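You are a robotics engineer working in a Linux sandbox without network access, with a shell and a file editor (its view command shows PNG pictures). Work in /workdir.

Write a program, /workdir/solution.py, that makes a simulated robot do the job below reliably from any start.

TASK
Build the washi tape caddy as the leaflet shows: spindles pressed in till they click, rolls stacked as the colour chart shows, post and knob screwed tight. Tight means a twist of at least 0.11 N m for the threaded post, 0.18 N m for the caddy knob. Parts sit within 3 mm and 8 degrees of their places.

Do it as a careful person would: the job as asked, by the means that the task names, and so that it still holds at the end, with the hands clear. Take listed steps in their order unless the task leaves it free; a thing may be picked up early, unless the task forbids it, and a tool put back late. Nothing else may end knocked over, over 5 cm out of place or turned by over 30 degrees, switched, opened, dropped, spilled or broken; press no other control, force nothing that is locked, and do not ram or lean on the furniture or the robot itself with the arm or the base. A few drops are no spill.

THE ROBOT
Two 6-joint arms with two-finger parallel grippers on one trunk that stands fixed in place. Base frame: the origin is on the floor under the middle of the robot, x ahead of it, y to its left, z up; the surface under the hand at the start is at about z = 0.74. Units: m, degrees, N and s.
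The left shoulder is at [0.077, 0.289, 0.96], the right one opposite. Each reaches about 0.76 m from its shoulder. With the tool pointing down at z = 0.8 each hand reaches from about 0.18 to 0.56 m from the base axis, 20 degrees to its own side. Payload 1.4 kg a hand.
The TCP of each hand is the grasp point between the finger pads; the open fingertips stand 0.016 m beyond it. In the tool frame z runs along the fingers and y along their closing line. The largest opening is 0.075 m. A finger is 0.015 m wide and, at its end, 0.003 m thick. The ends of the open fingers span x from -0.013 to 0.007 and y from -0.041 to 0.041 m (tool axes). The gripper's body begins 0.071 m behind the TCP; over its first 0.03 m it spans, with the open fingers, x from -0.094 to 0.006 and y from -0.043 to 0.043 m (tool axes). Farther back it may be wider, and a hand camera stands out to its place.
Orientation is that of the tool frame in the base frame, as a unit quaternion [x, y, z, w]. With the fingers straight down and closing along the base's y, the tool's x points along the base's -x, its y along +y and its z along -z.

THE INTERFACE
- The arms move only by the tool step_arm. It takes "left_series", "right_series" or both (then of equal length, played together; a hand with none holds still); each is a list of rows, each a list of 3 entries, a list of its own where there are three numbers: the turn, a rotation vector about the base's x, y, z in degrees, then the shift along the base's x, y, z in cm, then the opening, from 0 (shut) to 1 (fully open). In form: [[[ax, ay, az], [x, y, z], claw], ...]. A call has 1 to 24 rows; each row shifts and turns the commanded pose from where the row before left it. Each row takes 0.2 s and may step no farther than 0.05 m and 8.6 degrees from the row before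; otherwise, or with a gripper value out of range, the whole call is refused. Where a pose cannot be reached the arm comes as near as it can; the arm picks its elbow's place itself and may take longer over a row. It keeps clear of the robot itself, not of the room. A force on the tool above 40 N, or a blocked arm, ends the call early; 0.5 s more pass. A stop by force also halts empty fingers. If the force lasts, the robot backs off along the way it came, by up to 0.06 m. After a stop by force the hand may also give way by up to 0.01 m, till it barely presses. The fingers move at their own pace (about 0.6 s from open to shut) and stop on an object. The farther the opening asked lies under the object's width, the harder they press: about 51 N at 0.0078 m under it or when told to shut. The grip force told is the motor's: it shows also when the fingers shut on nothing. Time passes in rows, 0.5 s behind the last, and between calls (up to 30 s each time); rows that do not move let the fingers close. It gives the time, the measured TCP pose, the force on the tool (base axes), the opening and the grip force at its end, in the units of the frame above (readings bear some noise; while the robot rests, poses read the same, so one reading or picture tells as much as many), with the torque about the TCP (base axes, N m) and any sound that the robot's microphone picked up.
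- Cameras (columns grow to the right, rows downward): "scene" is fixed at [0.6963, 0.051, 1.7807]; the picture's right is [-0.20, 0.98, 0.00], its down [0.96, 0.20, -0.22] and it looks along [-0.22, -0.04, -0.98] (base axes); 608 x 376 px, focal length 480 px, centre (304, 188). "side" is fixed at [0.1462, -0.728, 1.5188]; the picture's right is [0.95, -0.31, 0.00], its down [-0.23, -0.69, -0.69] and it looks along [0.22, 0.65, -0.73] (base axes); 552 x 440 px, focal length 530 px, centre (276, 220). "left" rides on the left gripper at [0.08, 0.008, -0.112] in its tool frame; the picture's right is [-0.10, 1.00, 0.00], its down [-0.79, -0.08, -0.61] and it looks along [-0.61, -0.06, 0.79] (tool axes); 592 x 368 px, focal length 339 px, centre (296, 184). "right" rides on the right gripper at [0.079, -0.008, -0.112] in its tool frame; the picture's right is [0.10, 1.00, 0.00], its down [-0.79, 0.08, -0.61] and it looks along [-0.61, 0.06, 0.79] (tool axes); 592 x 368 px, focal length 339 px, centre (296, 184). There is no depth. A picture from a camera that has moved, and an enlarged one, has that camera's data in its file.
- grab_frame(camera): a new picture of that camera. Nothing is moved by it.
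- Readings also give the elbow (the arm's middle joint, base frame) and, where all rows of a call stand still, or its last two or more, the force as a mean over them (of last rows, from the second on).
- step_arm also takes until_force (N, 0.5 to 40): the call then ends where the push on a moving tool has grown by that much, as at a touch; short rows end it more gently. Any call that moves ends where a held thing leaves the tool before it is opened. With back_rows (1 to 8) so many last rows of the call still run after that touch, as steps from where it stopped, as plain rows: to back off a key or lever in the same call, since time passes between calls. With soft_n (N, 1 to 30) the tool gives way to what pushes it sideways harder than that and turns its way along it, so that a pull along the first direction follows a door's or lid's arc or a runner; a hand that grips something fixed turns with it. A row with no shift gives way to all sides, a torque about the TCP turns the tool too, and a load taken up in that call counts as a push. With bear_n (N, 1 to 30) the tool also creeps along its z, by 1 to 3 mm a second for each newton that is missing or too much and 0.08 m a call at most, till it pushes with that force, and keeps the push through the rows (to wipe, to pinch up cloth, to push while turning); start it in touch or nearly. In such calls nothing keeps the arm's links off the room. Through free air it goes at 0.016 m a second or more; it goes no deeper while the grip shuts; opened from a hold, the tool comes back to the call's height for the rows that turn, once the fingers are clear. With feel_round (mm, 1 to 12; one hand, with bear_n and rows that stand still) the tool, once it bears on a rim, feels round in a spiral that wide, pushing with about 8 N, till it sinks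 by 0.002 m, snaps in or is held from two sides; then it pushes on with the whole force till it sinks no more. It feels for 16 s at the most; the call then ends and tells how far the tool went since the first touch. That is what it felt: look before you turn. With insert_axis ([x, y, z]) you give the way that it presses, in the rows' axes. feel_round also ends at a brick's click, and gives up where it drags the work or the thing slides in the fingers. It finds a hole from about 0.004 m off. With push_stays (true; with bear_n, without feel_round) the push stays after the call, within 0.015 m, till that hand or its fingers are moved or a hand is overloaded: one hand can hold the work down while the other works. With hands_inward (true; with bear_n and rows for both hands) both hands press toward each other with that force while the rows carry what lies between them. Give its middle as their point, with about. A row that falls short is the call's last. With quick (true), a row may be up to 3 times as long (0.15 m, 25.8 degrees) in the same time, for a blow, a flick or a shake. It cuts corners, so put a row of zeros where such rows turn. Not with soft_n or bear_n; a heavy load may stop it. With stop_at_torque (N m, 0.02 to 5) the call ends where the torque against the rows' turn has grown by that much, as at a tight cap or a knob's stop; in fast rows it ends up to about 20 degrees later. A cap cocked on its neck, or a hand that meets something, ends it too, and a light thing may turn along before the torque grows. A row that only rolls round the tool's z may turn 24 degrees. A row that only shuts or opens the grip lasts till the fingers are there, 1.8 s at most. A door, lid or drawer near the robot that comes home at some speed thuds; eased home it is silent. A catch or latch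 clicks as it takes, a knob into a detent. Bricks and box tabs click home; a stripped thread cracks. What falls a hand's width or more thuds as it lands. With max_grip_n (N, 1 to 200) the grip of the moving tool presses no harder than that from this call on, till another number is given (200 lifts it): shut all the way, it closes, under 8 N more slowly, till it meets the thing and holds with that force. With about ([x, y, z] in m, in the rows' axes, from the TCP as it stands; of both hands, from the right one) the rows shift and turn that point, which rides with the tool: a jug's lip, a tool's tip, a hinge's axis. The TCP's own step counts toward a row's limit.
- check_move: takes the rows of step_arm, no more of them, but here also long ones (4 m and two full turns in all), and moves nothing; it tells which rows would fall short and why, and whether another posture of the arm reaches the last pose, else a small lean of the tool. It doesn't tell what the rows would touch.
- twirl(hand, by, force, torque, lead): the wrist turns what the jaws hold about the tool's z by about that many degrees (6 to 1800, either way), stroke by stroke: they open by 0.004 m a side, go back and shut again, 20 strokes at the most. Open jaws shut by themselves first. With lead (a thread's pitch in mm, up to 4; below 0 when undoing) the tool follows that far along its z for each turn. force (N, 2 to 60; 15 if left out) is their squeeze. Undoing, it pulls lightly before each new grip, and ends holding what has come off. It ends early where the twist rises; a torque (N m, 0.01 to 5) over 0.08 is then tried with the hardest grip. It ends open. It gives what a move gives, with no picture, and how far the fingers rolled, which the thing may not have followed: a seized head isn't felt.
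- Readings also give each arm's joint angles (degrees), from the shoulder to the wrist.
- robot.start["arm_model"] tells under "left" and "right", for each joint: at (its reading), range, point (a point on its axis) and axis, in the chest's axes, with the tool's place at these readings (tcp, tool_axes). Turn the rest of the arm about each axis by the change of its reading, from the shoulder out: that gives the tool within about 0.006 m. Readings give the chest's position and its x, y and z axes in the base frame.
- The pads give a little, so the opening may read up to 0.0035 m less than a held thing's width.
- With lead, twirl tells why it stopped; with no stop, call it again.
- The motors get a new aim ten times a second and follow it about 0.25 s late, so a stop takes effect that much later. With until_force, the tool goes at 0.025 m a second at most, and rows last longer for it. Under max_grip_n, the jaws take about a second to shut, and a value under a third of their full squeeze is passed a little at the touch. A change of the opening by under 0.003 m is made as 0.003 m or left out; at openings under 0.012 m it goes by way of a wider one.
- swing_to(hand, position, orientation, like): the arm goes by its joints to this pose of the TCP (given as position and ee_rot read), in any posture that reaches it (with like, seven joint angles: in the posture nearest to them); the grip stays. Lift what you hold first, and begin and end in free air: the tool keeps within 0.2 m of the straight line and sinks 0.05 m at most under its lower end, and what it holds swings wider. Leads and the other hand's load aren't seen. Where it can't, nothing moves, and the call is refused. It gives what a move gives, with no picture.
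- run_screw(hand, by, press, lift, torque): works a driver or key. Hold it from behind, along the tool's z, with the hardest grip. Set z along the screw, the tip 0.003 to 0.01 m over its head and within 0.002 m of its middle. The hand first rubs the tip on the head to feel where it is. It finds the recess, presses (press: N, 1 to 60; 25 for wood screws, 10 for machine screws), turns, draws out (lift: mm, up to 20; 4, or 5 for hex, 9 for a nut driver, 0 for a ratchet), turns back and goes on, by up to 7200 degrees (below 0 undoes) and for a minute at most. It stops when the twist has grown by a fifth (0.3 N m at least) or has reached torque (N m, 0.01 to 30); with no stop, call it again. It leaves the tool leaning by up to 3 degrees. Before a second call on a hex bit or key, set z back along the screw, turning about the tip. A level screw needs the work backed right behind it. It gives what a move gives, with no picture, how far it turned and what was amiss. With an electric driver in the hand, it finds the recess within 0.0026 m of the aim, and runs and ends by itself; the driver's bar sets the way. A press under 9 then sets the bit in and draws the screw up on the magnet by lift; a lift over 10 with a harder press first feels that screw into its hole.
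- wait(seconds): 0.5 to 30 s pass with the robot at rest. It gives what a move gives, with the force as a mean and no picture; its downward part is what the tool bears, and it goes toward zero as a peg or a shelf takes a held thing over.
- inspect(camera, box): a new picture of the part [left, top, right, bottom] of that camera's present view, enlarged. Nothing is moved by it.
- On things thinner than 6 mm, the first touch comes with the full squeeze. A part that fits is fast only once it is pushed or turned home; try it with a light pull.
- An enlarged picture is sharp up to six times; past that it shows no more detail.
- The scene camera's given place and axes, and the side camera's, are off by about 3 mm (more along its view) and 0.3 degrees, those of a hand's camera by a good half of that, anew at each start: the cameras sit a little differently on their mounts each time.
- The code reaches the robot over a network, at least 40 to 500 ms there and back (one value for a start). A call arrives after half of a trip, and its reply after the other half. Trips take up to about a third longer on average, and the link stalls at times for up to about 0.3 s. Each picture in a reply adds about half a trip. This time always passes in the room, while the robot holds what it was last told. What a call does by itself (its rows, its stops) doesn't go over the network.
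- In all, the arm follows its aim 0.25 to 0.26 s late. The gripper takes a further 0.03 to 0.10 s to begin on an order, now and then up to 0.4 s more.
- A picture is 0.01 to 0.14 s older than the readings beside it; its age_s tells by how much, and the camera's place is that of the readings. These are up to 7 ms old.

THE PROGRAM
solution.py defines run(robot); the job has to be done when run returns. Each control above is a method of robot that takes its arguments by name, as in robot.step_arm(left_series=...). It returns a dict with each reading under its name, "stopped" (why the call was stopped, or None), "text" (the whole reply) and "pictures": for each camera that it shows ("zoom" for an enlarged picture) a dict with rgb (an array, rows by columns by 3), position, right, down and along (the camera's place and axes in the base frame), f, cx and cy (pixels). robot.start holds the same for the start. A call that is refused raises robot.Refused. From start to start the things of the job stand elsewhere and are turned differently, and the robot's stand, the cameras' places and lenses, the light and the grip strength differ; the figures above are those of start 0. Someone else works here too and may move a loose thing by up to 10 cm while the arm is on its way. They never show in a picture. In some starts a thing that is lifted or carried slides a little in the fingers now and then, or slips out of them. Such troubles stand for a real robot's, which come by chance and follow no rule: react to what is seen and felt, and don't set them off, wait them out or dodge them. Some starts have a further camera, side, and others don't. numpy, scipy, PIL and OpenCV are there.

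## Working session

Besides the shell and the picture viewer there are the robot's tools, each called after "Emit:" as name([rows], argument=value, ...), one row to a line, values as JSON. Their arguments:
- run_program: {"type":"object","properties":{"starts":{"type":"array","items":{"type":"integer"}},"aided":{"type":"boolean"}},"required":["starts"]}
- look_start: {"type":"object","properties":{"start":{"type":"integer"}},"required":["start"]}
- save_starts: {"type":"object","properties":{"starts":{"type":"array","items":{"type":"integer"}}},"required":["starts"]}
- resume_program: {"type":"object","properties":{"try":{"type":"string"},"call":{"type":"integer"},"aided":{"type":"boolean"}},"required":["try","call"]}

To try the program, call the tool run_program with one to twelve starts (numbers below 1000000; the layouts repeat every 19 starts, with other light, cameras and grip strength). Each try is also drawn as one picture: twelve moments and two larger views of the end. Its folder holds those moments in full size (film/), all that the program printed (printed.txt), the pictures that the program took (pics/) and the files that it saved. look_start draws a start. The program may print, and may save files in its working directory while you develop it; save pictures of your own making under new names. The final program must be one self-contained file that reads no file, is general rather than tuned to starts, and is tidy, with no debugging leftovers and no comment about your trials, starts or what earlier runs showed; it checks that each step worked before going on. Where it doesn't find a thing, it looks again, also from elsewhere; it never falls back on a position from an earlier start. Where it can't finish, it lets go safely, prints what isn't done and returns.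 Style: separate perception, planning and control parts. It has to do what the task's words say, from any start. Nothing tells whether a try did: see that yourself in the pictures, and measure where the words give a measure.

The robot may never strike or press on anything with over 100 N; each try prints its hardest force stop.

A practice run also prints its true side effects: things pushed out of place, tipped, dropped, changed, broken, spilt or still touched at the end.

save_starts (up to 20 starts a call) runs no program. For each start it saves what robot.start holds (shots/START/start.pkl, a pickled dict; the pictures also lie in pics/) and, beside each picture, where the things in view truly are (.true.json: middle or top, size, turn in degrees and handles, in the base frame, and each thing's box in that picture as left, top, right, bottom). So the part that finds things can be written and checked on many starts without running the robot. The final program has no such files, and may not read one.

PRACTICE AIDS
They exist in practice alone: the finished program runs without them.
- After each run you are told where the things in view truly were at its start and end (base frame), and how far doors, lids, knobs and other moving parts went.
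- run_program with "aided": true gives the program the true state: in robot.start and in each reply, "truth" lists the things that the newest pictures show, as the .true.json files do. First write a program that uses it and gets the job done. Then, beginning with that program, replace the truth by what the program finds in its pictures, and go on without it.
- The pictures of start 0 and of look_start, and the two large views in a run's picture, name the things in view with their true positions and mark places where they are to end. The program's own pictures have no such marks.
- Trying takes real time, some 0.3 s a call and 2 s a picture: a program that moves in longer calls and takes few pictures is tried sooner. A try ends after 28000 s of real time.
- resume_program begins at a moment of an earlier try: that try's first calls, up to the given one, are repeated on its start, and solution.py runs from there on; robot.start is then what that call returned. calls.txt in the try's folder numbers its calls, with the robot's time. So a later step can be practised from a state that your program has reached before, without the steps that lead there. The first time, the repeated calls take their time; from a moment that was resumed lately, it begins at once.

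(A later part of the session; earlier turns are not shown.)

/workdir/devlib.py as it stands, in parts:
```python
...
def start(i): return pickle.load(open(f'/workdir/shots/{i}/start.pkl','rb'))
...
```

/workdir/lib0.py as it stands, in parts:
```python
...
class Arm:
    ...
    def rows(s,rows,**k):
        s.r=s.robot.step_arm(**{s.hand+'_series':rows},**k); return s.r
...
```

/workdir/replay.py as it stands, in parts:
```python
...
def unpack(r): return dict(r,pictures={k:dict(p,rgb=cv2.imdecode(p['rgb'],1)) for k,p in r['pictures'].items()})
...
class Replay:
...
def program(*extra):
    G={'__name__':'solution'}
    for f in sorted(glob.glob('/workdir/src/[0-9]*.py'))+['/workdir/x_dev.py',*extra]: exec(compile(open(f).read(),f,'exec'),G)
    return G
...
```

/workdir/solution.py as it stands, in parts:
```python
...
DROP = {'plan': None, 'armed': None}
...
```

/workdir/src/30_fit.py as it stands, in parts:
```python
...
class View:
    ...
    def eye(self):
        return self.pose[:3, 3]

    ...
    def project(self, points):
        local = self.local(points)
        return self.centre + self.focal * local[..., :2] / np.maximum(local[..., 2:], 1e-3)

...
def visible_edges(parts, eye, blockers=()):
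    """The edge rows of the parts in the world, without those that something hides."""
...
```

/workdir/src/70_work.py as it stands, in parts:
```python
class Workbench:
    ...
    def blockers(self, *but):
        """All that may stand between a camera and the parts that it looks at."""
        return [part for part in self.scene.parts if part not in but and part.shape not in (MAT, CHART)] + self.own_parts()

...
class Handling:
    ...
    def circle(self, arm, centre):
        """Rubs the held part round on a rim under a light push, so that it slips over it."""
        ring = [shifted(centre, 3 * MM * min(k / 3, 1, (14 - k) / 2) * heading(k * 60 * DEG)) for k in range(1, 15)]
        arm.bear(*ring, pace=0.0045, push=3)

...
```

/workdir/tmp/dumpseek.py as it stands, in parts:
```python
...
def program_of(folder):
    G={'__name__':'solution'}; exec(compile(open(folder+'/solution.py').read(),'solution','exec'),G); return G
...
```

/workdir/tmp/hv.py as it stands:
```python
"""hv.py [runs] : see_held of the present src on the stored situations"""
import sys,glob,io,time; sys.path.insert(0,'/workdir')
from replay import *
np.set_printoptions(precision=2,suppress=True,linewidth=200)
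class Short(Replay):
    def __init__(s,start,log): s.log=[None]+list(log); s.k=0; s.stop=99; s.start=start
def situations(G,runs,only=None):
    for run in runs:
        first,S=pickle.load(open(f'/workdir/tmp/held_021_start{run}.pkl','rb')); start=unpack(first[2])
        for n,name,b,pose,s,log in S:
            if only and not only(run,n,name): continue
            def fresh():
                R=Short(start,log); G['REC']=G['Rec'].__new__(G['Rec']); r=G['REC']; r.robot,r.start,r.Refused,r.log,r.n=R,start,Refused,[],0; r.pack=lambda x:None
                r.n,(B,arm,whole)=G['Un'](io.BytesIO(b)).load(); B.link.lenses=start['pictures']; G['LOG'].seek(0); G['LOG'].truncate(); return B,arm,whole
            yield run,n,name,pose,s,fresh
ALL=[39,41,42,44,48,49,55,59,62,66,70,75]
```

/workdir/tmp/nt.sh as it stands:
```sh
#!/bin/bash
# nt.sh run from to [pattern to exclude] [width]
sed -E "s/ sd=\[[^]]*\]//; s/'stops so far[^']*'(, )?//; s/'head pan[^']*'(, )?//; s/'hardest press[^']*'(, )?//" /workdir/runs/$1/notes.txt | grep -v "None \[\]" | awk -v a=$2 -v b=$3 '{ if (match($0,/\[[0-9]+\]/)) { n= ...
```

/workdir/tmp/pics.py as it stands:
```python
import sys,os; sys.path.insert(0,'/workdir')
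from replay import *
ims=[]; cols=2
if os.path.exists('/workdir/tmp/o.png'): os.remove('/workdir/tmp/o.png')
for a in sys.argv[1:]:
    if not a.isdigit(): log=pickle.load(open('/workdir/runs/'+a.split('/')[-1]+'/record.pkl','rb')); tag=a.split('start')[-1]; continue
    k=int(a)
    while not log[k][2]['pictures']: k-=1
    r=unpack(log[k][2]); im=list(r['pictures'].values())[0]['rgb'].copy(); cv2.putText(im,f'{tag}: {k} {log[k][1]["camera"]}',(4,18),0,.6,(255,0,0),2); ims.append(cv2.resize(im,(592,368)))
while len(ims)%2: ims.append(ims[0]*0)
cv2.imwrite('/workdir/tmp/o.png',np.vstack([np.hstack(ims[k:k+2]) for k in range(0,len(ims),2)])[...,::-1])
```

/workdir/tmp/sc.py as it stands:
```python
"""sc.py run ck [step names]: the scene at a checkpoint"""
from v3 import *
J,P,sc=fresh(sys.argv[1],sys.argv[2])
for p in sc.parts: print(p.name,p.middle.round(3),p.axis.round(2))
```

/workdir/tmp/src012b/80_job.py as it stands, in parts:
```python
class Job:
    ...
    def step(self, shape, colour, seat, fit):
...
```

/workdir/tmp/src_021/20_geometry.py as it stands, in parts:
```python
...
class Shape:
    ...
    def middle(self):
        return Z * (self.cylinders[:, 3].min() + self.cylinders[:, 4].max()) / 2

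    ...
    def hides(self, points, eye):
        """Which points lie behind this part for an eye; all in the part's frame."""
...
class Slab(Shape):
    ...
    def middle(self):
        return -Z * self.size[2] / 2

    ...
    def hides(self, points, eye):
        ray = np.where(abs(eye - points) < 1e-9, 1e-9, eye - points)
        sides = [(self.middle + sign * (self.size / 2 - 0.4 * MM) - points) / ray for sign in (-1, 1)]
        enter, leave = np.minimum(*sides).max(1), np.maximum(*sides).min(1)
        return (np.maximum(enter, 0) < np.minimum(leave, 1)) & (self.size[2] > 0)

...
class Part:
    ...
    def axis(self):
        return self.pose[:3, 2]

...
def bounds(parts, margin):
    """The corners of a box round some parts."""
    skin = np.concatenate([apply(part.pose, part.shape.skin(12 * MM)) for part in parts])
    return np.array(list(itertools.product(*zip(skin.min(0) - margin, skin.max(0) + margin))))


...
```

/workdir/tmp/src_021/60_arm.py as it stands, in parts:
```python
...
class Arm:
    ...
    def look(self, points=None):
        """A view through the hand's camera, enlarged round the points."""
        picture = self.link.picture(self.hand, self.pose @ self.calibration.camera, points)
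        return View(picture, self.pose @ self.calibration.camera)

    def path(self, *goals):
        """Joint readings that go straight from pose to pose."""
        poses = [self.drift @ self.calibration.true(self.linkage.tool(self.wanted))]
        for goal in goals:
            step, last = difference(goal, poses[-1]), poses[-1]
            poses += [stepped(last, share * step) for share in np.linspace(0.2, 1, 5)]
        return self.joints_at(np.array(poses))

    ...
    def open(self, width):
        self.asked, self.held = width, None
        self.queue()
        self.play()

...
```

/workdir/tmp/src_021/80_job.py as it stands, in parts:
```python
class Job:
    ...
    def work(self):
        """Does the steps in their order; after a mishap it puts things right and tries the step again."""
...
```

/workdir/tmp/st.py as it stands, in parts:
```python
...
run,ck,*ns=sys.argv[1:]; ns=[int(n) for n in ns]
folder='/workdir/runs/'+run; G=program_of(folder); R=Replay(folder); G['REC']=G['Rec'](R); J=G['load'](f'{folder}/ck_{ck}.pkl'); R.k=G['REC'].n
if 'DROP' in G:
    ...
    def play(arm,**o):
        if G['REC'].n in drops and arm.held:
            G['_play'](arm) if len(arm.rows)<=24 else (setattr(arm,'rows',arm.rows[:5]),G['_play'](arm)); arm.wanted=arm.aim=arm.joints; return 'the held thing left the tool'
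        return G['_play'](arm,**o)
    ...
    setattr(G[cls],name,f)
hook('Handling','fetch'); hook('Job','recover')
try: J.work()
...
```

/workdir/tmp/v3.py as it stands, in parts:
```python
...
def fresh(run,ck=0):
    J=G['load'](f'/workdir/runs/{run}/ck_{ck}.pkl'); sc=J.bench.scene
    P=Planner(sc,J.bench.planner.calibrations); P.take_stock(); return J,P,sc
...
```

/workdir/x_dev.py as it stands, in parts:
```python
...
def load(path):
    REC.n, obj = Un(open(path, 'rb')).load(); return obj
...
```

```bash
cd /workdir; tmp/nt.sh 023_start94 270 700 "follow|anchor|held|peck|STEP|seated|slid|place|doubted \[\]" 150 | head -60; cd tmp; python sc.py 023_start94 4 | grep -E "mat|grey|black|red|teal|green"
```

```text
[270] follow sup=0.74/781 d=[-0. 0. -0.1 -0.04 0.82 -0. ]
[276] doubted []
[280] pick black roll left 3.435 sup=0.34/124 d=[ -3.94 1.48 -0.01 3.31 -26.54 -5.22]
[280] MISHAP the black roll is not where it was
[280] STEP black roll 550.6
[285] follow sup=0.73/781 d=[-0. 0. -0.02 -0.04 0.07 -0. ]
[291] doubted []
[296] pick black roll right 2.593 sup=0.00/0 d=[0. 0. 0. 0. 0. 0.]
[296] MISHAP the black roll is not where it was
[296] STEP black roll 582.8
[302] follow sup=0.71/781 d=[-0. 0. 0.01 -0.04 -0.06 -0. ]
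[308] doubted ['knob']
[313] anchor left sup=0.79/658 d=[-0.07 0.1 0.05 1.91 -4.07 0.7 ]
[314] anchor right sup=0.76/679 d=[-0.13 -0.24 -0.05 2.86 4.44 2.66]
[314] seated sup=0.09/255 d=[ -0.25 0.19 -0.02 -1.81 0.11 -32.2 ] [-1.84 0.07 0.8 ]
[326] pick black roll left 3.36 sup=0.20/102 d=[ -0.06 -0.02 -11.93 -5.52 25.2 -0.18]
[326] MISHAP the black roll is not where it was
[326] STEP black roll 660.6
[332] follow sup=0.72/781 d=[-0. 0. 0.02 -0.01 -0.01 -0. ]
[338] doubted ['knob']
[343] anchor left sup=0.79/659 d=[-0.08 -0.03 -0. 2.22 -3.77 0.85]
[344] anchor right sup=0.75/704 d=[-0.23 -0.23 -0.01 2.23 3.74 1.83]
[344] seated sup=0.08/228 d=[ -0.04 -0.4 0.02 -1.75 -0.04 -32.43] [-1.69 -0.05 0.57]
[384] MISHAP the black roll is not found
[384] STEP black roll 824.4
[386] follow sup=0.72/781 d=[-0. 0. 0.01 0. 0. -0. ]
[392] doubted ['knob']
[397] pick black roll right 3.375 sup=0.00/0 d=[0. 0. 0. 0. 0. 0.]
[397] MISHAP the black roll is not where it was
[397] STEP black roll 851.3
[403] follow sup=0.73/781 d=[-0. 0. -0. 0.01 -0. -0. ]
[409] doubted []
[414] anchor left sup=0.79/659 d=[-0.14 -0.07 -0.03 2.23 -4.42 1.77]
[415] anchor right sup=0.76/677 d=[-0.14 -0.2 -0.1 2.31 4.16 2.15]
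[415] seated sup=0.08/255 d=[ 0.36 -0.57 0.03 -0.94 1.78 -7.83] [-0.87 1.83 25.17]
[455] MISHAP the black roll is not found
[455] STEP black roll 1018
[458] follow sup=0.73/781 d=[ 0. 0. -0.04 -0.03 0. -0. ]
[464] doubted ['knob']
[469] pick black roll right 4.898 sup=0.53/137 d=[ 0.33 2.37 -0. 2.05 2.25 3.22]
[471] shut 0.0392 12 [ 0.1 0.03 0.21 -1.54 -0.49 -1.7 ]
[473] anchor left sup=0.85/156 d=[-0.02 0.22 -0.42 0.13 -2.89 3.87]
[473] place 1.9 lean 55
[475] follow sup=0.66/656 d=[-0. -0. 0.13 -0.19 0.82 -0.02]
[476] anchor right sup=0.73/364 d=[ 0.18 -0.77 -0.32 2.97 0.55 2.14]
[476] held sup=0.70/220 d=[ 2.99 0.52 -0.03 0.26 -1.02 2.06] wide 5.825 8.225 
[478] follow sup=0.56/601 d=[-0. -0. 0.07 0.33 1.91 -0.02]
[479] anchor right sup=0.75/419 d=[-0.1 0.2 0.38 -0.64 -1.44 -0.05]
[479] held sup=0.75/210 d=[ 0.3 0.19 -0.16 -0.41 0.94 -0.09] wide 8.508 8.767 
[479] peck 0 before [ -2.66 -1.08 -0.24 1.65 3.45 -23.99] after [ 0. 0. 0. -0.41 1.98 -4.92] aside [0. 0.] [-3.7, -0.9, 0.3]
[480] slid [ 0.1 0.17 0.19 0.58 1.73 -0.1 ] [-3.7, -0.5, 0.9]
[483] follow sup=0.58/625 d=[-0. -0. -0.08 -0.08 0.32 -0.02]
[484] anchor right sup=0.71/378 d=[ 0.08 -0.16 -0.19 0.65 -0.99 0.37]
[484] seated sup=0.92/80 d=[ -0.64 -0.64 -0.02 1.27 -1.53 -34.18] [ 1.35 -1.62 -1.18]
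[484] CKPT 5 cpu 189.9
[484] STEP brown roll 1067
[486] pick brown roll right 1.865 sup=0.88/151 d=[-0.41 -0.16 0. 3.32 1.19 -0.92]
[489] shut 0.0397 11.7 [-0.07 0.01 -0.37 0.21 -0.37 -1.2 ]
[491] follow sup=0.59/725 d=[ 0. -0. -0.07 -0.19 0.56 -0.02]
[491] place 1.351 lean 15
mat [ 0.41 -0.07  0.74] [-0.02  0.    1.  ]
green roll [0.31 0.06 0.76] [-0.  0.  1.]
red roll [0.2  0.08 0.75] [-0.  0.  1.]
teal roll [0.2  0.18 0.75] [-0.  0.  1.]
black roll [0.26 0.28 0.75] [-0.  0.  1.]
grey roll [ 0.26 -0.44  0.75] [ 0. -0.  1.]
```

```bash
cd /workdir; grep -v -E "follow|anchor|held|peck|seated|slid|place|doubted \[\]" runs/023_start94/notes.txt | awk -F'[][]' '($2+0>=250 && $2+0<=280) || $2+0>=495' | cut -c1-130 | head -40; cd tmp; python pics.py 023_start94 280 296 326 469 $(grep "pick grey" ../runs/023_start94/notes.txt | head -2 | sed 's/\[\([0-9]*\)\].*/\1/')
```

```text
[251] press 10 [-0.23  0.7  -0.03 -0.78  0.16 -3.32] [0.3, -4.0, 11.4] [0.02, 0.04, 0.01]
   [252] None ['heard: snap']
[252] press 15 [ 0.04  1.26 -0.01 -2.23 -0.08 -5.85] [-1.3, 3.7, 16.3] [0.03, -0.18, 0.0]
[253] eased [ 0.07 -0.03  0.16  0.75 -0.22 -0.29] [-2.8, 6.0, 0.2]
[257] CKPT 4 cpu 86.57
[257] STEP black roll 500.4
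[260] pick black roll left 3.688 sup=1.00/103 d=[ 0.07  0.04  0.    2.27 -0.36  6.93] sd=[0.48 0.48 0.5  0.07 0.06 0.26]
[263] shut 0.0383 15.9 [ 0.08  0.   -0.05 -0.04  0.31 -0.04]
[263] DROP black roll lift 4
[264] MISHAP the black roll has slipped out
[264] STEP black roll 519.8
[280] pick black roll left 3.435 sup=0.34/124 d=[ -3.94   1.48  -0.01   3.31 -26.54  -5.22] sd=[1.23 0.87 0.5  0.19 0.17 0.68]
[280] MISHAP the black roll is not where it was
[280] STEP black roll 550.6
[502] CKPT 6 cpu 196.3
[502] STEP grey roll 1093
[504] pick grey roll right 1.842 sup=0.29/151 d=[0.14 0.27 0.   3.25 0.84 1.89] sd=[0.43 0.4  0.5  0.09 0.31 0.4 ]
[504] MISHAP the grey roll is not where it was
[504] STEP grey roll 1099
[515] doubted ['knob']
[519] pick grey roll right 2.859 sup=0.17/137 d=[  0.     0.01   8.08 -21.94   7.44   0.72] sd=[0.5  0.39 0.87 0.41 0.17 0.36]
[519] MISHAP the grey roll is not where it was
[519] STEP grey roll 1130
[530] doubted ['knob']
[540] MISHAP no hand can get at the grey roll
[540] STEP grey roll 1176
[549] doubted ['knob']
[559] MISHAP no hand can get at the grey roll
[559] STEP grey roll 1221
[568] doubted ['knob']
[578] MISHAP no hand can get at the grey roll
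[578] STEP grey roll 1273
[587] doubted ['knob']
[601] MISHAP no hand can get at the grey roll
[601] STEP grey roll 1342
[610] doubted ['knob']
[630] MISHAP no hand can get at the grey roll
[630] STEP grey roll 1420
[639] doubted ['knob']
[649] MISHAP no hand can get at the grey roll
```

View /workdir/tmp/o.png

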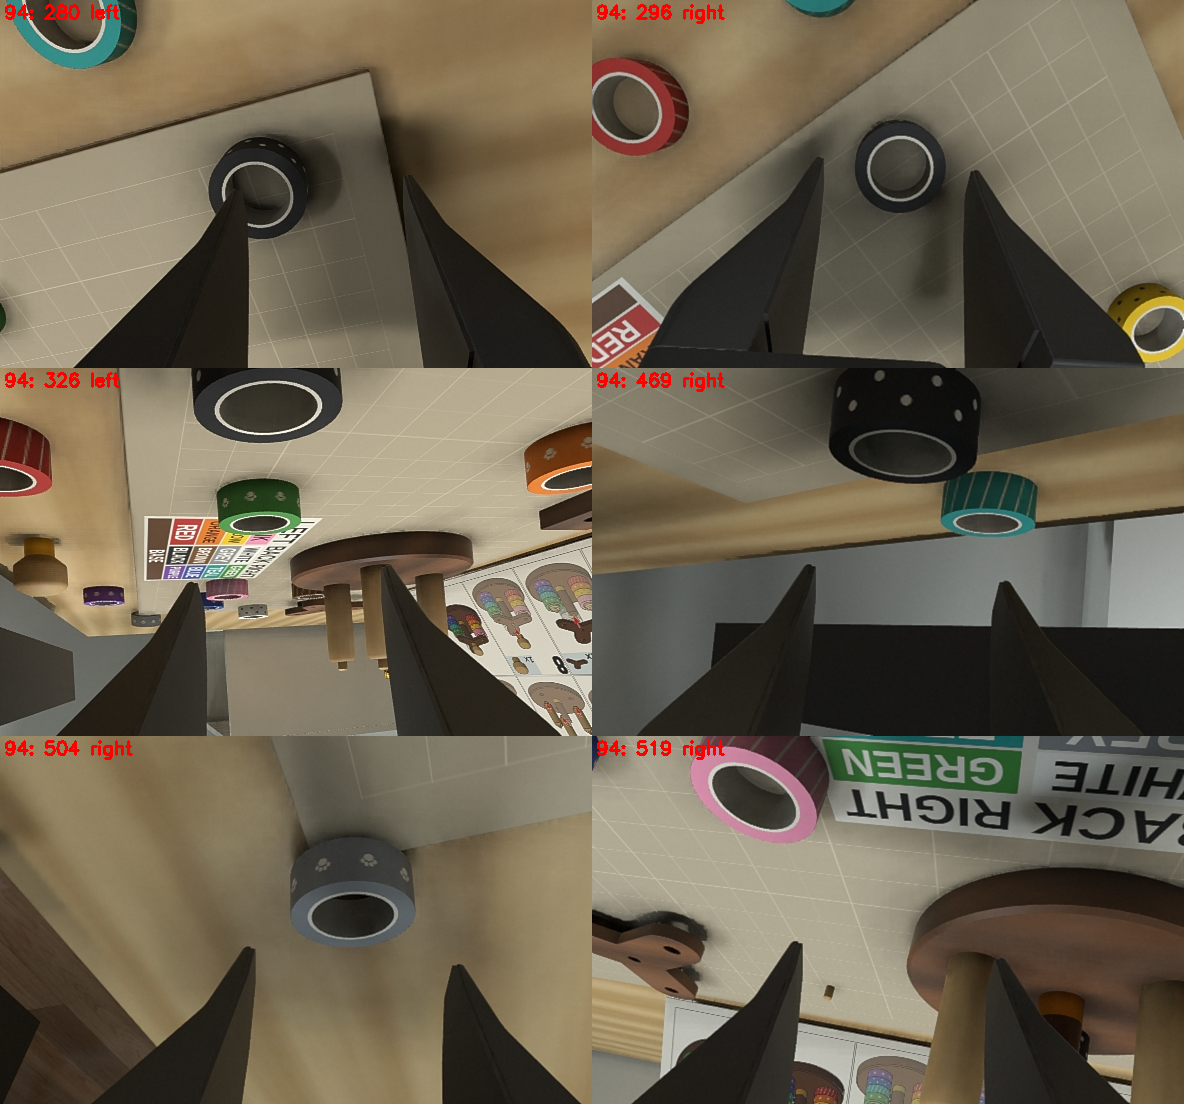

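```bash
cd /workdir/tmp; cat > gr.py <<'EOF'
"""gr.py run ck: replays, and saves the situation of every close look of grasp -> tmp/look_RUN.pkl"""
import sys; sys.path.insert(0,'/workdir'); sys.path.insert(0,'/workdir/tmp')
from dumpseek import *
import io
run,ck=sys.argv[1:3]; stop=int(sys.argv[3]) if len(sys.argv)>3 else 10**9
folder='/workdir/runs/'+run; G=program_of(folder); R=Replay(folder,stop=stop); G['REC']=G['Rec'](R); G['REC'].pack=lambda r:r; J=G['load'](f'{folder}/ck_{ck}.pkl'); R.k=G['REC'].n
class Sink(list):
    def append(s,x): pass
G['REC'].log=Sink()
if 'DROP' in G:
    G['DROP']['plan']={}; drops=[int(l[1:l.index(']')]) for l in open(folder+'/notes.txt') if '] DROP ' in l]
    def play(arm,**o):
        if G['REC'].n in drops and arm.held:
            arm.rows=arm.rows[:5]; G['_play'](arm); arm.wanted=arm.aim=arm.joints; return 'the held thing left the tool'
        return G['_play'](arm,**o)
    G['Arm'].play=play
out=[]; H=G['Handling']; ap=H.approach
def approach(S,step,part,transfer,lift):
    arm=ap(S,step,part,transfer,lift); B=S.bench; buf=io.BytesIO(); reply,lenses=B.link.reply,B.link.lenses
    B.link.lenses=None; B.link.reply=dict(reply,pictures={}); G['Pk'](buf).dump((G['REC'].n,(B,arm,part))); B.link.reply,B.link.lenses=reply,lenses
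    if step.part is None: out.append((G['REC'].n+1,part.name,buf.getvalue(),None,None,R.log[R.k+1:R.k+2]))
    return arm
H.approach=approach
try: J.work()
except (End,Exception) as e: print(e)
except BaseException as e: print('aborted')
pickle.dump((R.log[0],out),open(f'/workdir/tmp/look_{run}.pkl','wb')); print(run,[(o[0],o[1]) for o in out])
EOF
(python gr.py 023_start65 4 366 > g1.txt 2>&1; python gr.py 023_start60 17 >> g1.txt 2>&1;  python gr.py 023_start64 17 >> g1.txt 2>&1 ) & python gr.py 023_start94 4 545 | tail -1; wait; cat g1.txt | cut -c1-300
```

```text
023_start94 [(260, 'black roll'), (280, 'black roll'), (296, 'black roll'), (326, 'black roll'), (397, 'black roll'), (469, 'black roll'), (486, 'brown roll'), (504, 'grey roll'), (519, 'grey roll')]
black roll: the black roll is not where it was
black roll: no hand can get at the black roll
end of record
023_start65 [(347, 'black roll')]
knob: the knob has slipped out
knob: the knob is not where it was
knob: the knob is not where it was
knob: the knob is not found
knob: the knob is not where it was
knob: the knob is not where it was
knob: the knob is not found
knob: the knob is not where it was
knob: the knob is not where it was
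the knob has failed 9 times
023_start60 [(622, 'knob'), (650, 'knob'), (682, 'knob'), (764, 'knob'), (796, 'knob'), (878, 'knob'), (909, 'knob')]
knob: the knob has slipped out
knob: the knob is not where it was
knob: the knob is not found
knob: the knob is not where it was
knob: the knob is not found
knob: the knob is not seen in the hand
knob: the knob is not seen in the hand
knob: the knob is not where it was
knob: the knob is not where it was
the knob has failed 9 times
023_start64 [(579, 'knob'), (605, 'knob'), (684, 'knob'), (759, 'knob'), (792, 'knob'), (825, 'knob'), (854, 'knob')]
```

```bash
cd /workdir; sed -n 95,468p src/20_geometry.py
```

```text
    count = max(int(radius * sweep / spacing), int(16 * sweep / (2 * np.pi)))
    radial = around(start + (np.arange(count) + 0.5) * sweep / count)
    return edge_rows(centre + radius * radial, np.cross(Z, radial), radial, polarity)


def line_rows(start, end, outward, spacing, polarity=0):
    count = max(int(length(end - start) / spacing), 1)
    share = (np.arange(count)[:, None] + 0.5) / count
    return edge_rows(start + share * (end - start), unit(end - start), outward, polarity)


class Shape:
    """A rigid part: the edges that a camera sees of it, and upright cylinders that fill it."""

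    cylinders = np.zeros((0, 5))  # x, y, radius, bottom, top

    @property
    def middle(self):
        return Z * (self.cylinders[:, 3].min() + self.cylinders[:, 4].max()) / 2

    @property
    def extent(self):
        """The radius of a ball round the middle that holds the whole part."""
        x, y, radius, bottom, top = self.cylinders.T
        height = np.maximum(abs(bottom - self.middle[2]), abs(top - self.middle[2]))
        return float(np.hypot(np.hypot(x, y) + radius, height).max())

    @functools.cache
    def skin(self, spacing):
        """Points on the part's outside."""
        rings = []
        for x, y, radius, bottom, top in self.cylinders:
            count = 4 * int(np.ceil(np.pi * radius / spacing / 2))
            ring = radius * around(np.arange(count) * 2 * np.pi / count)
            rings += [ring + [x, y, z] for z in np.linspace(bottom, top, 2 + int((top - bottom) / spacing))]
        return np.concatenate(rings)

    def hides(self, points, eye):
        """Which points lie behind this part for an eye; all in the part's frame."""
        x, y, radius, bottom, top = self.cylinders.T[:, :, None]
        slack = 0.4 * MM
        ray = eye - points
        px, py = points[:, 0] - x, points[:, 1] - y
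        a = ray[:, 0] ** 2 + ray[:, 1] ** 2 + 1e-12
        b = px * ray[:, 0] + py * ray[:, 1]
        square = b * b - a * (px * px + py * py - (radius - slack) ** 2)
        root = np.sqrt(np.maximum(square, 0))
        rise = np.where(abs(ray[:, 2]) < 1e-9, 1e-9, ray[:, 2])
        low, high = (bottom + slack - points[:, 2]) / rise, (top - slack - points[:, 2]) / rise
        enter = np.maximum(np.maximum((-b - root) / a, np.minimum(low, high)), 0)
        leave = np.minimum(np.minimum((-b + root) / a, np.maximum(low, high)), 1)
        return ((square > 0) & (enter < leave)).any(0)

    def gap(self, points):
        """The distance of points from the part, below zero inside it."""
        x, y, radius, bottom, top = self.cylinders.T[:, :, None]
        out = np.hypot(points[:, 0] - x, points[:, 1] - y) - radius
        over = np.maximum(bottom - points[:, 2], points[:, 2] - top)
        inside = np.minimum(np.maximum(out, over), 0)
        return (np.hypot(np.maximum(out, 0), np.maximum(over, 0)) + inside).min(0)


class Turned(Shape):
    """A part that is round about its z.

    The profile lists (radius, height, mark) in MM, from the bottom outwards and upwards.
    A corner marked "smooth" or "hollow" shows only against the background or not at all;
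    a number marks a sharp one, and tells which side is brighter (0: either).
    """

    def __init__(self, name, profile, spacing, holes=()):
        self.name, self.spacing = name, spacing * MM
        self.corners = np.array([corner[:2] for corner in profile]) * MM
        self.marks = [corner[2] for corner in profile]
        slope = unit(np.diff(self.corners, axis=0))
        self.normals = np.c_[slope[:, 1], -slope[:, 0]]
        self.holes = [circle_rows(centre, radius, 1.2 * MM, 1) for centre, radius in holes]
        self.rings = [circle_rows(Z * height, radius, self.spacing * min(1, radius / (8 * MM)))
                      if radius > 0 else None for radius, height in self.corners]
        cylinders = []
        for (r0, z0), (r1, z1) in zip(self.corners, self.corners[1:]):
            if z1 > z0:
                cuts = np.linspace(0, 1, 2 + int(abs(r1 - r0) / (2.5 * MM)))
                radii, heights = r0 + cuts * (r1 - r0), z0 + cuts * (z1 - z0)
                for radius, low, high in zip(np.minimum(radii[1:], radii[:-1]), heights, heights[1:]):
                    if cylinders and cylinders[-1][2] == radius:
                        cylinders[-1][4] = high
                    else:
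                        cylinders.append([0, 0, radius, low, high])
        self.cylinders = np.array(cylinders)

    def edges(self, eye):
        rows = list(self.holes) if self.holes and eye[2] > 0 else []
        for k, (ring, mark) in enumerate(zip(self.rings, self.marks)):
            if ring is None or mark == "hollow":
                continue
            ring, sight = ring.copy(), eye - ring[:, :3]
            sides = [ring[:, 6:9] * normal[0] + Z * normal[1] for normal in self.normals[k - 1:k + 1]]
            below, above = ((side * sight).sum(1) > 0 for side in sides)
            if mark in (0, "smooth"):
                ring[:, 6:9] = sides[0] + sides[1]
            else:
                ring[:, 9] = mark
            rows.append(ring[below != above if mark == "smooth" else below | above])
        distance, towards = np.hypot(eye[0], eye[1]), bearing(eye)
        for (r0, z0), (r1, z1) in zip(self.corners, self.corners[1:]):
            if z1 - z0 > 1.4 * MM:
                cosine = (r0 + (r1 - r0) / (z1 - z0) * (eye[2] - z0)) / max(distance, 1e-9)
                if abs(cosine) < 1:
                    for side in (-1, 1):
                        radial = heading(towards + side * np.arccos(cosine))
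                        rows.append(line_rows(radial * r0 + Z * z0, radial * r1 + Z * z1, radial,
                                              min(self.spacing, 1.5 * MM)))
        return np.concatenate(rows)


class Star(Shape):
    """The three-armed plate; its origin is the middle of its lower face."""

    name, spacing = "plate", 2.5 * MM
    half_width, thickness = 16 * MM, 8 * MM

    def __init__(self):
        rim, self.holes, cylinders = [], [circle_rows(np.zeros(3), 3.85 * MM, 1.0 * MM, 1)], []
        for k in range(3):
            along, across = heading(k * 120 * DEG), heading((k * 120 + 90) * DEG)
            tip = along * SOCKET_RADIUS
            rim.append(circle_rows(tip, self.half_width, 2.5 * MM, 0, (k * 120 - 90) * DEG, np.pi))
            for side in (across, -across):
                offset = side * self.half_width
                rim.append(line_rows(along * 11 * MM + offset, tip + offset, side, 2.5 * MM))
            self.holes.append(circle_rows(tip, 4.75 * MM, 1.2 * MM, 1))
            cylinders += [[*(tip * share)[:2], self.half_width, 0, self.thickness]
                          for share in (0.2, 0.46, 0.73, 1)]
        self.rim, self.holes = np.concatenate(rim), np.concatenate(self.holes)
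        self.cylinders = np.array(cylinders)

    def edges(self, eye):
        near, far = (self.thickness, 0.0) if eye[2] > self.thickness / 2 else (0.0, self.thickness)
        face = np.concatenate([self.rim, self.holes])
        foot = self.rim[((eye - self.rim[:, :3]) * self.rim[:, 6:9]).sum(1) > 0]
        face[:, 2], foot[:, 2] = near, far
        return np.concatenate([face, foot])


class Slab(Shape):
    """A flat box, its size in MM; its origin is the middle of its upper face."""

    def __init__(self, name, size, spacing, marks=()):
        self.name, self.size, self.spacing, self.marks = name, np.array(size) * MM, spacing * MM, list(marks)
        half = self.size * [0.5, 0.5, 0]
        self.rim = np.concatenate([line_rows(half * (out - along), half * (out + along), out, spacing * MM)
                                   for out, along in ((X, Y), (-X, Y), (Y, X), (-Y, X))])

    @property
    def middle(self):
        return -Z * self.size[2] / 2

    @property
    def extent(self):
        return length(self.size) / 2

    def skin(self, spacing):
        return np.concatenate([self.rim[:, :3], self.rim[:, :3] - Z * self.size[2]])

    def edges(self, eye):
        near = ((eye - self.rim[:, :3]) * self.rim[:, 6:9]).sum(1) > 0
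        foot = self.rim[near & (self.size[2] > 0)]
        foot[:, 2] = -self.size[2]
        return np.concatenate([self.rim, foot, *self.marks])

    def hides(self, points, eye):
        ray = np.where(abs(eye - points) < 1e-9, 1e-9, eye - points)
        sides = [(self.middle + sign * (self.size / 2 - 0.4 * MM) - points) / ray for sign in (-1, 1)]
        enter, leave = np.minimum(*sides).max(1), np.maximum(*sides).min(1)
        return (np.maximum(enter, 0) < np.minimum(leave, 1)) & (self.size[2] > 0)

    def gap(self, points):
        out = abs(points - self.middle) - self.size / 2
        return np.linalg.norm(np.maximum(out, 0), axis=-1) + np.minimum(out.max(-1), 0)


class Cluster(Shape):
    """A rough stand-in for something bulky, made of balls (x, y, z, radius)."""

    name = "arm"

    def __init__(self, balls):
        self.centres, self.radii = balls[:, None, :3], balls[:, 3:]

    @property
    def middle(self):
        return self.centres.mean(0)[0]

    @property
    def extent(self):
        return float((np.linalg.norm(self.centres - self.middle, axis=2) + self.radii).max())

    def hides(self, points, eye):
        sight = points - eye
        share = np.clip(((self.centres - eye) * sight).sum(2) / (sight ** 2).sum(1), 0, 1)
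        return (np.linalg.norm(eye + share[..., None] * sight - self.centres, axis=2) < self.radii).any(0)

    def gap(self, points):
        return (np.linalg.norm(points - self.centres, axis=2) - self.radii).min(0)


TABLE_HEIGHT = 0.74
SOCKET_RADIUS = 45 * MM
SOCKETS = {"back": 0.0, "left": 120 * DEG, "right": -120 * DEG}
BASE_HEIGHT, MAT_HEIGHT = 17.5 * MM, 9 * MM
STUD_HEIGHT, POST_HEIGHT, PEG_LENGTH, ROLL_HEIGHT = 9.5 * MM, 66 * MM, 10 * MM, 15 * MM

BASE = Turned("base", [(0, -17.5, 0), (72, -17.5, 0), (72, -2, "smooth"), (70, 0, "smooth"),
                       (3, 0, "hollow"), (3, 8, "hollow"), (2, 9.5, "hollow"), (0, 9.5, 0)], 4,
              holes=[(heading(angle) * SOCKET_RADIUS, 6.1 * MM) for angle in SOCKETS.values()])
POST = Turned("post", [(0, 0, 0), (10, 0, 0), (10, 11, 0), (10, 66, 0), (2.9, 66, "hollow"),
                       (2.9, 80.5, "hollow"), (2, 82, "smooth"), (0, 82, 0)], 1.5)
SPINDLE = Turned("spindle", [(0, -10, 0), (4.9, -10, "smooth"), (5.9, -9, "smooth"), (5.9, 0, "hollow"),
                             (11.5, 0, 0), (11.5, 63, "smooth"), (9.5, 66, "smooth"), (4, 66, "hollow"),
                             (4, 72, "smooth"), (2.8, 74, "smooth"), (0, 74, 0)], 1.5)
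ROLL = Turned("roll", [(0, 0, 0), (20, 0, 0), (20, 15, 0), (13.25, 15, 1), (0, 15, 0)], 2)
KNOB = Turned("knob", [(0, 0, 0), (9, 0, 0), (9, 11, 0), (16, 17.5, "smooth"), (16, 29, "smooth"),
                       (14.5, 32, "smooth"), (8, 35, "smooth"), (0, 35.5, 0)], 1.5)
PLATE = Star()
POST_PIN = Turned("post's pin", [(0, 0, 0), (3, 0, 0), (3, 9, 0), (0, 9, 0)], 2)
PLATE_RISER = Turned("plate's riser", [(0, -8, 0), (15, -8, 0), (15, 0, 0), (0, 0, 0)], 2)
MAT = Slab("mat", (320, 720, 9), 10)
RACK_HOLES = np.outer([-65, 0, 65], Y) * MM
RACK = Slab("rack", (36, 180, 12), 4, [circle_rows(hole, 6.5 * MM, 2 * MM, 1) for hole in RACK_HOLES])
CHART_COLUMNS = {"back": 0.0, "left": 62 * MM, "right": -62 * MM}
CHART_ROWS = np.array([-28.2, -11.6, 5.0, 21.6]) * MM
CHART = Slab("chart", (100, 190, 0), 4,
             [line_rows(Y * (y + side * 29 * MM) - X * 35 * MM, Y * (y + side * 29 * MM) + X * 12 * MM,
                        Y * side, 4 * MM, 1) for y in CHART_COLUMNS.values() for side in (-1, 1)]
             + [line_rows(np.array([-37.6, y, 0]) * MM, np.array([-37.6, y + 68, 0]) * MM, X, 4 * MM, 1)
                for y in (-90, 22)])
LEAFLET = Slab("leaflet", (330, 480, 6), 10)
BENCH = Slab("robot's bench", (240, 870, 54), 10)


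class Part:
    """One thing on the table: a shape at a pose."""

    def __init__(self, shape, pose, colour=None):
        self.shape, self.pose, self.colour = shape, pose, colour

    @property
    def name(self):
        return f"{self.colour} {self.shape.name}" if self.colour else self.shape.name

    @property
    def middle(self):
        return apply(self.pose, self.shape.middle)

    @property
    def axis(self):
        return self.pose[:3, 2]

    @property
    def lying(self):
        return abs(self.axis[2]) < 0.5

    @property
    def lookalikes(self):
        """The other ways in which the part may lie and look much the same: end for end."""
        return [self.at(self.pose @ frame(Z * POST_HEIGHT, turn(X * np.pi)))] * (self.shape in (SPINDLE, POST))

    @property
    def face(self):
        """Points where the part shows its own colour."""
        if self.shape is ROLL:
            ring = 17.3 * MM * around(np.arange(24) * 15 * DEG)
            return apply(self.pose, ring + Z * (ROLL_HEIGHT if self.axis[2] > 0 else 0))
        return apply(self.pose, self.shape.skin(6 * MM) * 0.7 + self.shape.middle * 0.3)

    def at(self, pose):
        return Part(self.shape, pose, self.colour)

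    def hides(self, points, eye):
        sight = unit(points - eye)
        near = np.linalg.norm(np.cross(self.middle - eye, sight), axis=1) < self.shape.extent
        hidden = np.zeros(len(points), bool)
        if near.any():
            local = inverse(self.pose)
            hidden[near] = self.shape.hides(apply(local, points[near]), apply(local, eye))
        return hidden

    def gap(self, points):
        return self.shape.gap(apply(inverse(self.pose), points))


def bounds(parts, margin):
    """The corners of a box round some parts."""
    skin = np.concatenate([apply(part.pose, part.shape.skin(12 * MM)) for part in parts])
    return np.array(list(itertools.product(*zip(skin.min(0) - margin, skin.max(0) + margin))))


ROBOT_BENCH = Part(BENCH, frame([0.05, 0, 0.87]))


class Gripper:
    """The gripper at a pose and an opening, as far as it blocks a view or may touch things."""

    # Cuts through a finger in MM: tool z, rear x, front x, thickness.
    CUTS = np.array([(16, -7, 5.5, 2.7), (0, -20, 6, 5.3), (-12, -31, 6, 7.5), (-37, -60, 6, 18),
                     (-55, -94, 6, 25.5), (-71, -94, 6, 25.5)]) * MM
    FULL_OPENING = 75 * MM
    BULK = np.array([(x, y, -82, 13) for x in np.linspace(-84, -4, 5) for y in (-33, -11, 11, 33)]
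                    + [(-44, 0, -115, 42), (-44, 0, -170, 52)]
                    + [(15, 0, -115, 12), (35, 0, -115, 12), (55, 0, -115, 12), (83, -6, -116, 22), (83, 6, -116, 22)]) * MM

    def __init__(self, pose, opening):
        self.pose, self.opening = pose, opening

    @staticmethod
    def hull(cuts):
        corners = [(x, y, z) for z, rear, front, thickness in cuts
                   for x in (rear, front) for y in (0, thickness)]
        return np.unique(ConvexHull(corners).equations.round(9), axis=0)

    @classmethod
    @functools.lru_cache(64)
    def balls(cls, opening):
        """Balls (x, y, z, radius) in the tool's frame that outline the whole hand."""
        balls = []
        for z in np.array([16, 10, 2, -6, -15, -26, -38, -55]) * MM:
            rear, front, thickness = (np.interp(-z, -cls.CUTS[:, 0], cls.CUTS[:, k]) for k in (1, 2, 3))
            for x in np.linspace(rear, front, 3 if z > -20 * MM else 5):
                for side, depth in itertools.product((-1, 1), (0, thickness)):
                    balls.append((x, side * (opening / 2 + depth), z, max(-z, 0) / 40))
        return np.r_[balls, cls.BULK]

    def hides(self, points, eye):
        local = inverse(self.pose)
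        points, eye = apply(local, points), apply(local, eye)
        if length(eye) < 0.16:
            share = (-0.058 - eye[2]) / np.maximum(points[:, 2] - eye[2], 1e-9)
            hidden = eye[0] + share * (points[:, 0] - eye[0]) < 0.008
        else:
            hidden = Cluster(self.BULK + [0, 0, 0, 8 * MM]).hides(points, eye)
        for side, planes in itertools.product((-1, 1), FINGER_HULLS):
            start, end = (p * [1, side, 1] - Y * self.opening / 2 for p in (eye, points))
            margin = np.where(planes[:, 1] < -0.99, 0.6 * MM, 1.5 * MM)
            height = planes[:, :3] @ start + planes[:, 3] - margin
            slope = (end - start) @ planes[:, :3].T
            cross = -height / np.where(abs(slope) < 1e-12, 1e-12, slope)
            enter = np.where(slope < 0, cross, 0).max(1)
            hidden |= enter < np.minimum(np.where(slope >= 0, cross, 1).min(1), 1)
        return hidden


FINGER_HULLS = [Gripper.hull(Gripper.CUTS[:3]), Gripper.hull(Gripper.CUTS[2:])]


class Fingers(Shape):
    """The outline of the open fingers, as the hand's own camera sees it."""

    name = "fingers"
    middle, extent = np.zeros(3), 0.0

    def __init__(self, opening):
        self.rows = []
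        for side in (-1, 1):
            inner, tip, bend, root = (np.array([x * MM, side * (opening / 2 + y * MM), z * MM]) for x, y, z in
                                      ((5.5, 0, 15.8), (5.5, 2.7, 15.8), (5.7, 7.4, -11.1), (5.9, 25.3, -54.1)))
            for start, end, outward, spacing in ((inner, tip, Z, 0.2), (tip, bend, Y * side, 1.5), (bend, root, Y * side, 2.5)):
                self.rows.append(line_rows(start + 0.12 * (end - start), end - 0.12 * (end - start),
                                           outward, spacing * MM, 1))

    def edges(self, eye):
        return np.concatenate(self.rows)
```

```bash
cd /workdir/tmp; cat >> hv.py <<'EOF'
def looks(G,runs,only=None):
    for run in runs:
        first,S=pickle.load(open(f'/workdir/tmp/look_{run}.pkl','rb')); start=unpack(first[2])
        for n,name,b,_,_,log in S:
            if only and n not in only: continue
            def fresh():
                R=Short(start,log); G['REC']=G['Rec'].__new__(G['Rec']); r=G['REC']; r.robot,r.start,r.Refused,r.log,r.n=R,start,Refused,[],0; r.pack=lambda x:None
                r.n,(B,arm,part)=G['Un'](io.BytesIO(b)).load(); B.link.lenses=start['pictures']; G['LOG'].seek(0); G['LOG'].truncate(); return B,arm,part
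            yield run,n,name,fresh
EOF
cat > h3.py <<'EOF'
from hv import *
G=program(); globals().update({k:v for k,v in G.items() if not k.startswith('__')})
ims=[]
for run,n,name,fresh in looks(G,['023_start94','023_start60','023_start64']):
    B,arm,part=fresh(); view=arm.look(bounds([part],.035)); rows=visible_edges([part],view.eye)
    print(run,n,name,part.middle.round(3),part.axis.round(2),'eye',view.eye.round(3),[(getattr(b,'name','gripper'),b.hides(rows[:,:3],view.eye).mean().round(2)) for b in B.blockers(part) if b.hides(rows[:,:3],view.eye).any()])
    if 'knob' in name:
        im=view.rgb.copy()
        for u in view.project(rows[:,:3]): cv2.circle(im,(int(u[0]),int(u[1])),1,(0,255,255),-1)
        cv2.putText(im,f'{run} {n}',(4,16),0,.55,(255,0,0),2); ims.append(cv2.resize(im,(444,276)))
while len(ims)%3: ims.append(ims[0]*0)
cv2.imwrite('/workdir/tmp/o.png',np.vstack([np.hstack(ims[k:k+3]) for k in range(0,len(ims),3)])[...,::-1])
EOF
python h3.py
```

```text
023_start94 260 black roll [0.26 0.28 0.75] [-0.  0.  1.] eye [0.27 0.27 0.94] []
023_start94 280 black roll [0.28 0.26 0.75] [-0.26  0.04  0.96] eye [0.22 0.28 0.93] []
023_start94 296 black roll [0.29 0.17 0.75] [-0.09  0.04  1.  ] eye [0.25 0.18 0.94] [('gripper', np.float64(1.0))]
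023_start94 326 black roll [0.29 0.16 0.77] [-0.34  0.94 -0.  ] eye [0.25 0.29 0.83] []
023_start94 397 black roll [0.29 0.17 0.75] [-0.09  0.04  1.  ] eye [0.22 0.2  0.93] [('gripper', np.float64(1.0))]
023_start94 469 black roll [0.29 0.17 0.75] [-0.09  0.04  1.  ] eye [0.4  0.08 0.82] []
023_start94 486 brown roll [ 0.42 -0.2   0.76] [ 0. -0.  1.] eye [ 0.31 -0.21  0.91] []
023_start94 504 grey roll [ 0.26 -0.44  0.75] [ 0. -0.  1.] eye [ 0.29 -0.33  0.9 ] []
023_start94 519 grey roll [ 0.34 -0.13  0.77] [-0.97  0.22  0.  ] eye [ 0.21 -0.1   0.87] []
023_start60 622 knob [ 0.46 -0.2   0.77] [-0.  0.  1.] eye [ 0.33 -0.23  0.88] []
023_start60 650 knob [ 0.53 -0.18  0.77] [-0. -0.  1.] eye [ 0.47 -0.3   0.88] []
023_start60 682 knob [ 0.52 -0.18  0.77] [-0. -0.  1.] eye [ 0.38 -0.21  0.83] []
023_start60 764 knob [ 0.53 -0.18  0.77] [-0. -0.  1.] eye [ 0.47 -0.29  0.88] []
023_start60 796 knob [ 0.52 -0.18  0.77] [-0. -0.  1.] eye [ 0.39 -0.12  0.82] []
023_start60 878 knob [ 0.53 -0.18  0.77] [-0. -0.  1.] eye [ 0.51 -0.1   0.94] []
023_start60 909 knob [ 0.52 -0.18  0.77] [-0. -0.  1.] eye [ 0.46 -0.09  0.91] []
023_start64 579 knob [ 0.3  -0.05  0.76] [0. 0. 1.] eye [0.3  0.09 0.83] []
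023_start64 605 knob [ 0.37 -0.02  0.77] [-0.  0.  1.] eye [0.38 0.12 0.84] []
023_start64 684 knob [ 0.37 -0.02  0.77] [-0.  0.  1.] eye [ 0.38 -0.16  0.83] []
023_start64 759 knob [ 0.37 -0.02  0.77] [-0.  0.  1.] eye [0.38 0.11 0.88] []
023_start64 792 knob [0.41 0.   0.77] [0. 0. 1.] eye [0.28 0.01 0.88] []
023_start64 825 knob [0.41 0.   0.77] [0. 0. 1.] eye [ 0.27 -0.01  0.84] []
023_start64 854 knob [0.41 0.01 0.77] [-0.74 -0.68 -0.  ] eye [0.43 0.   0.95] []
```

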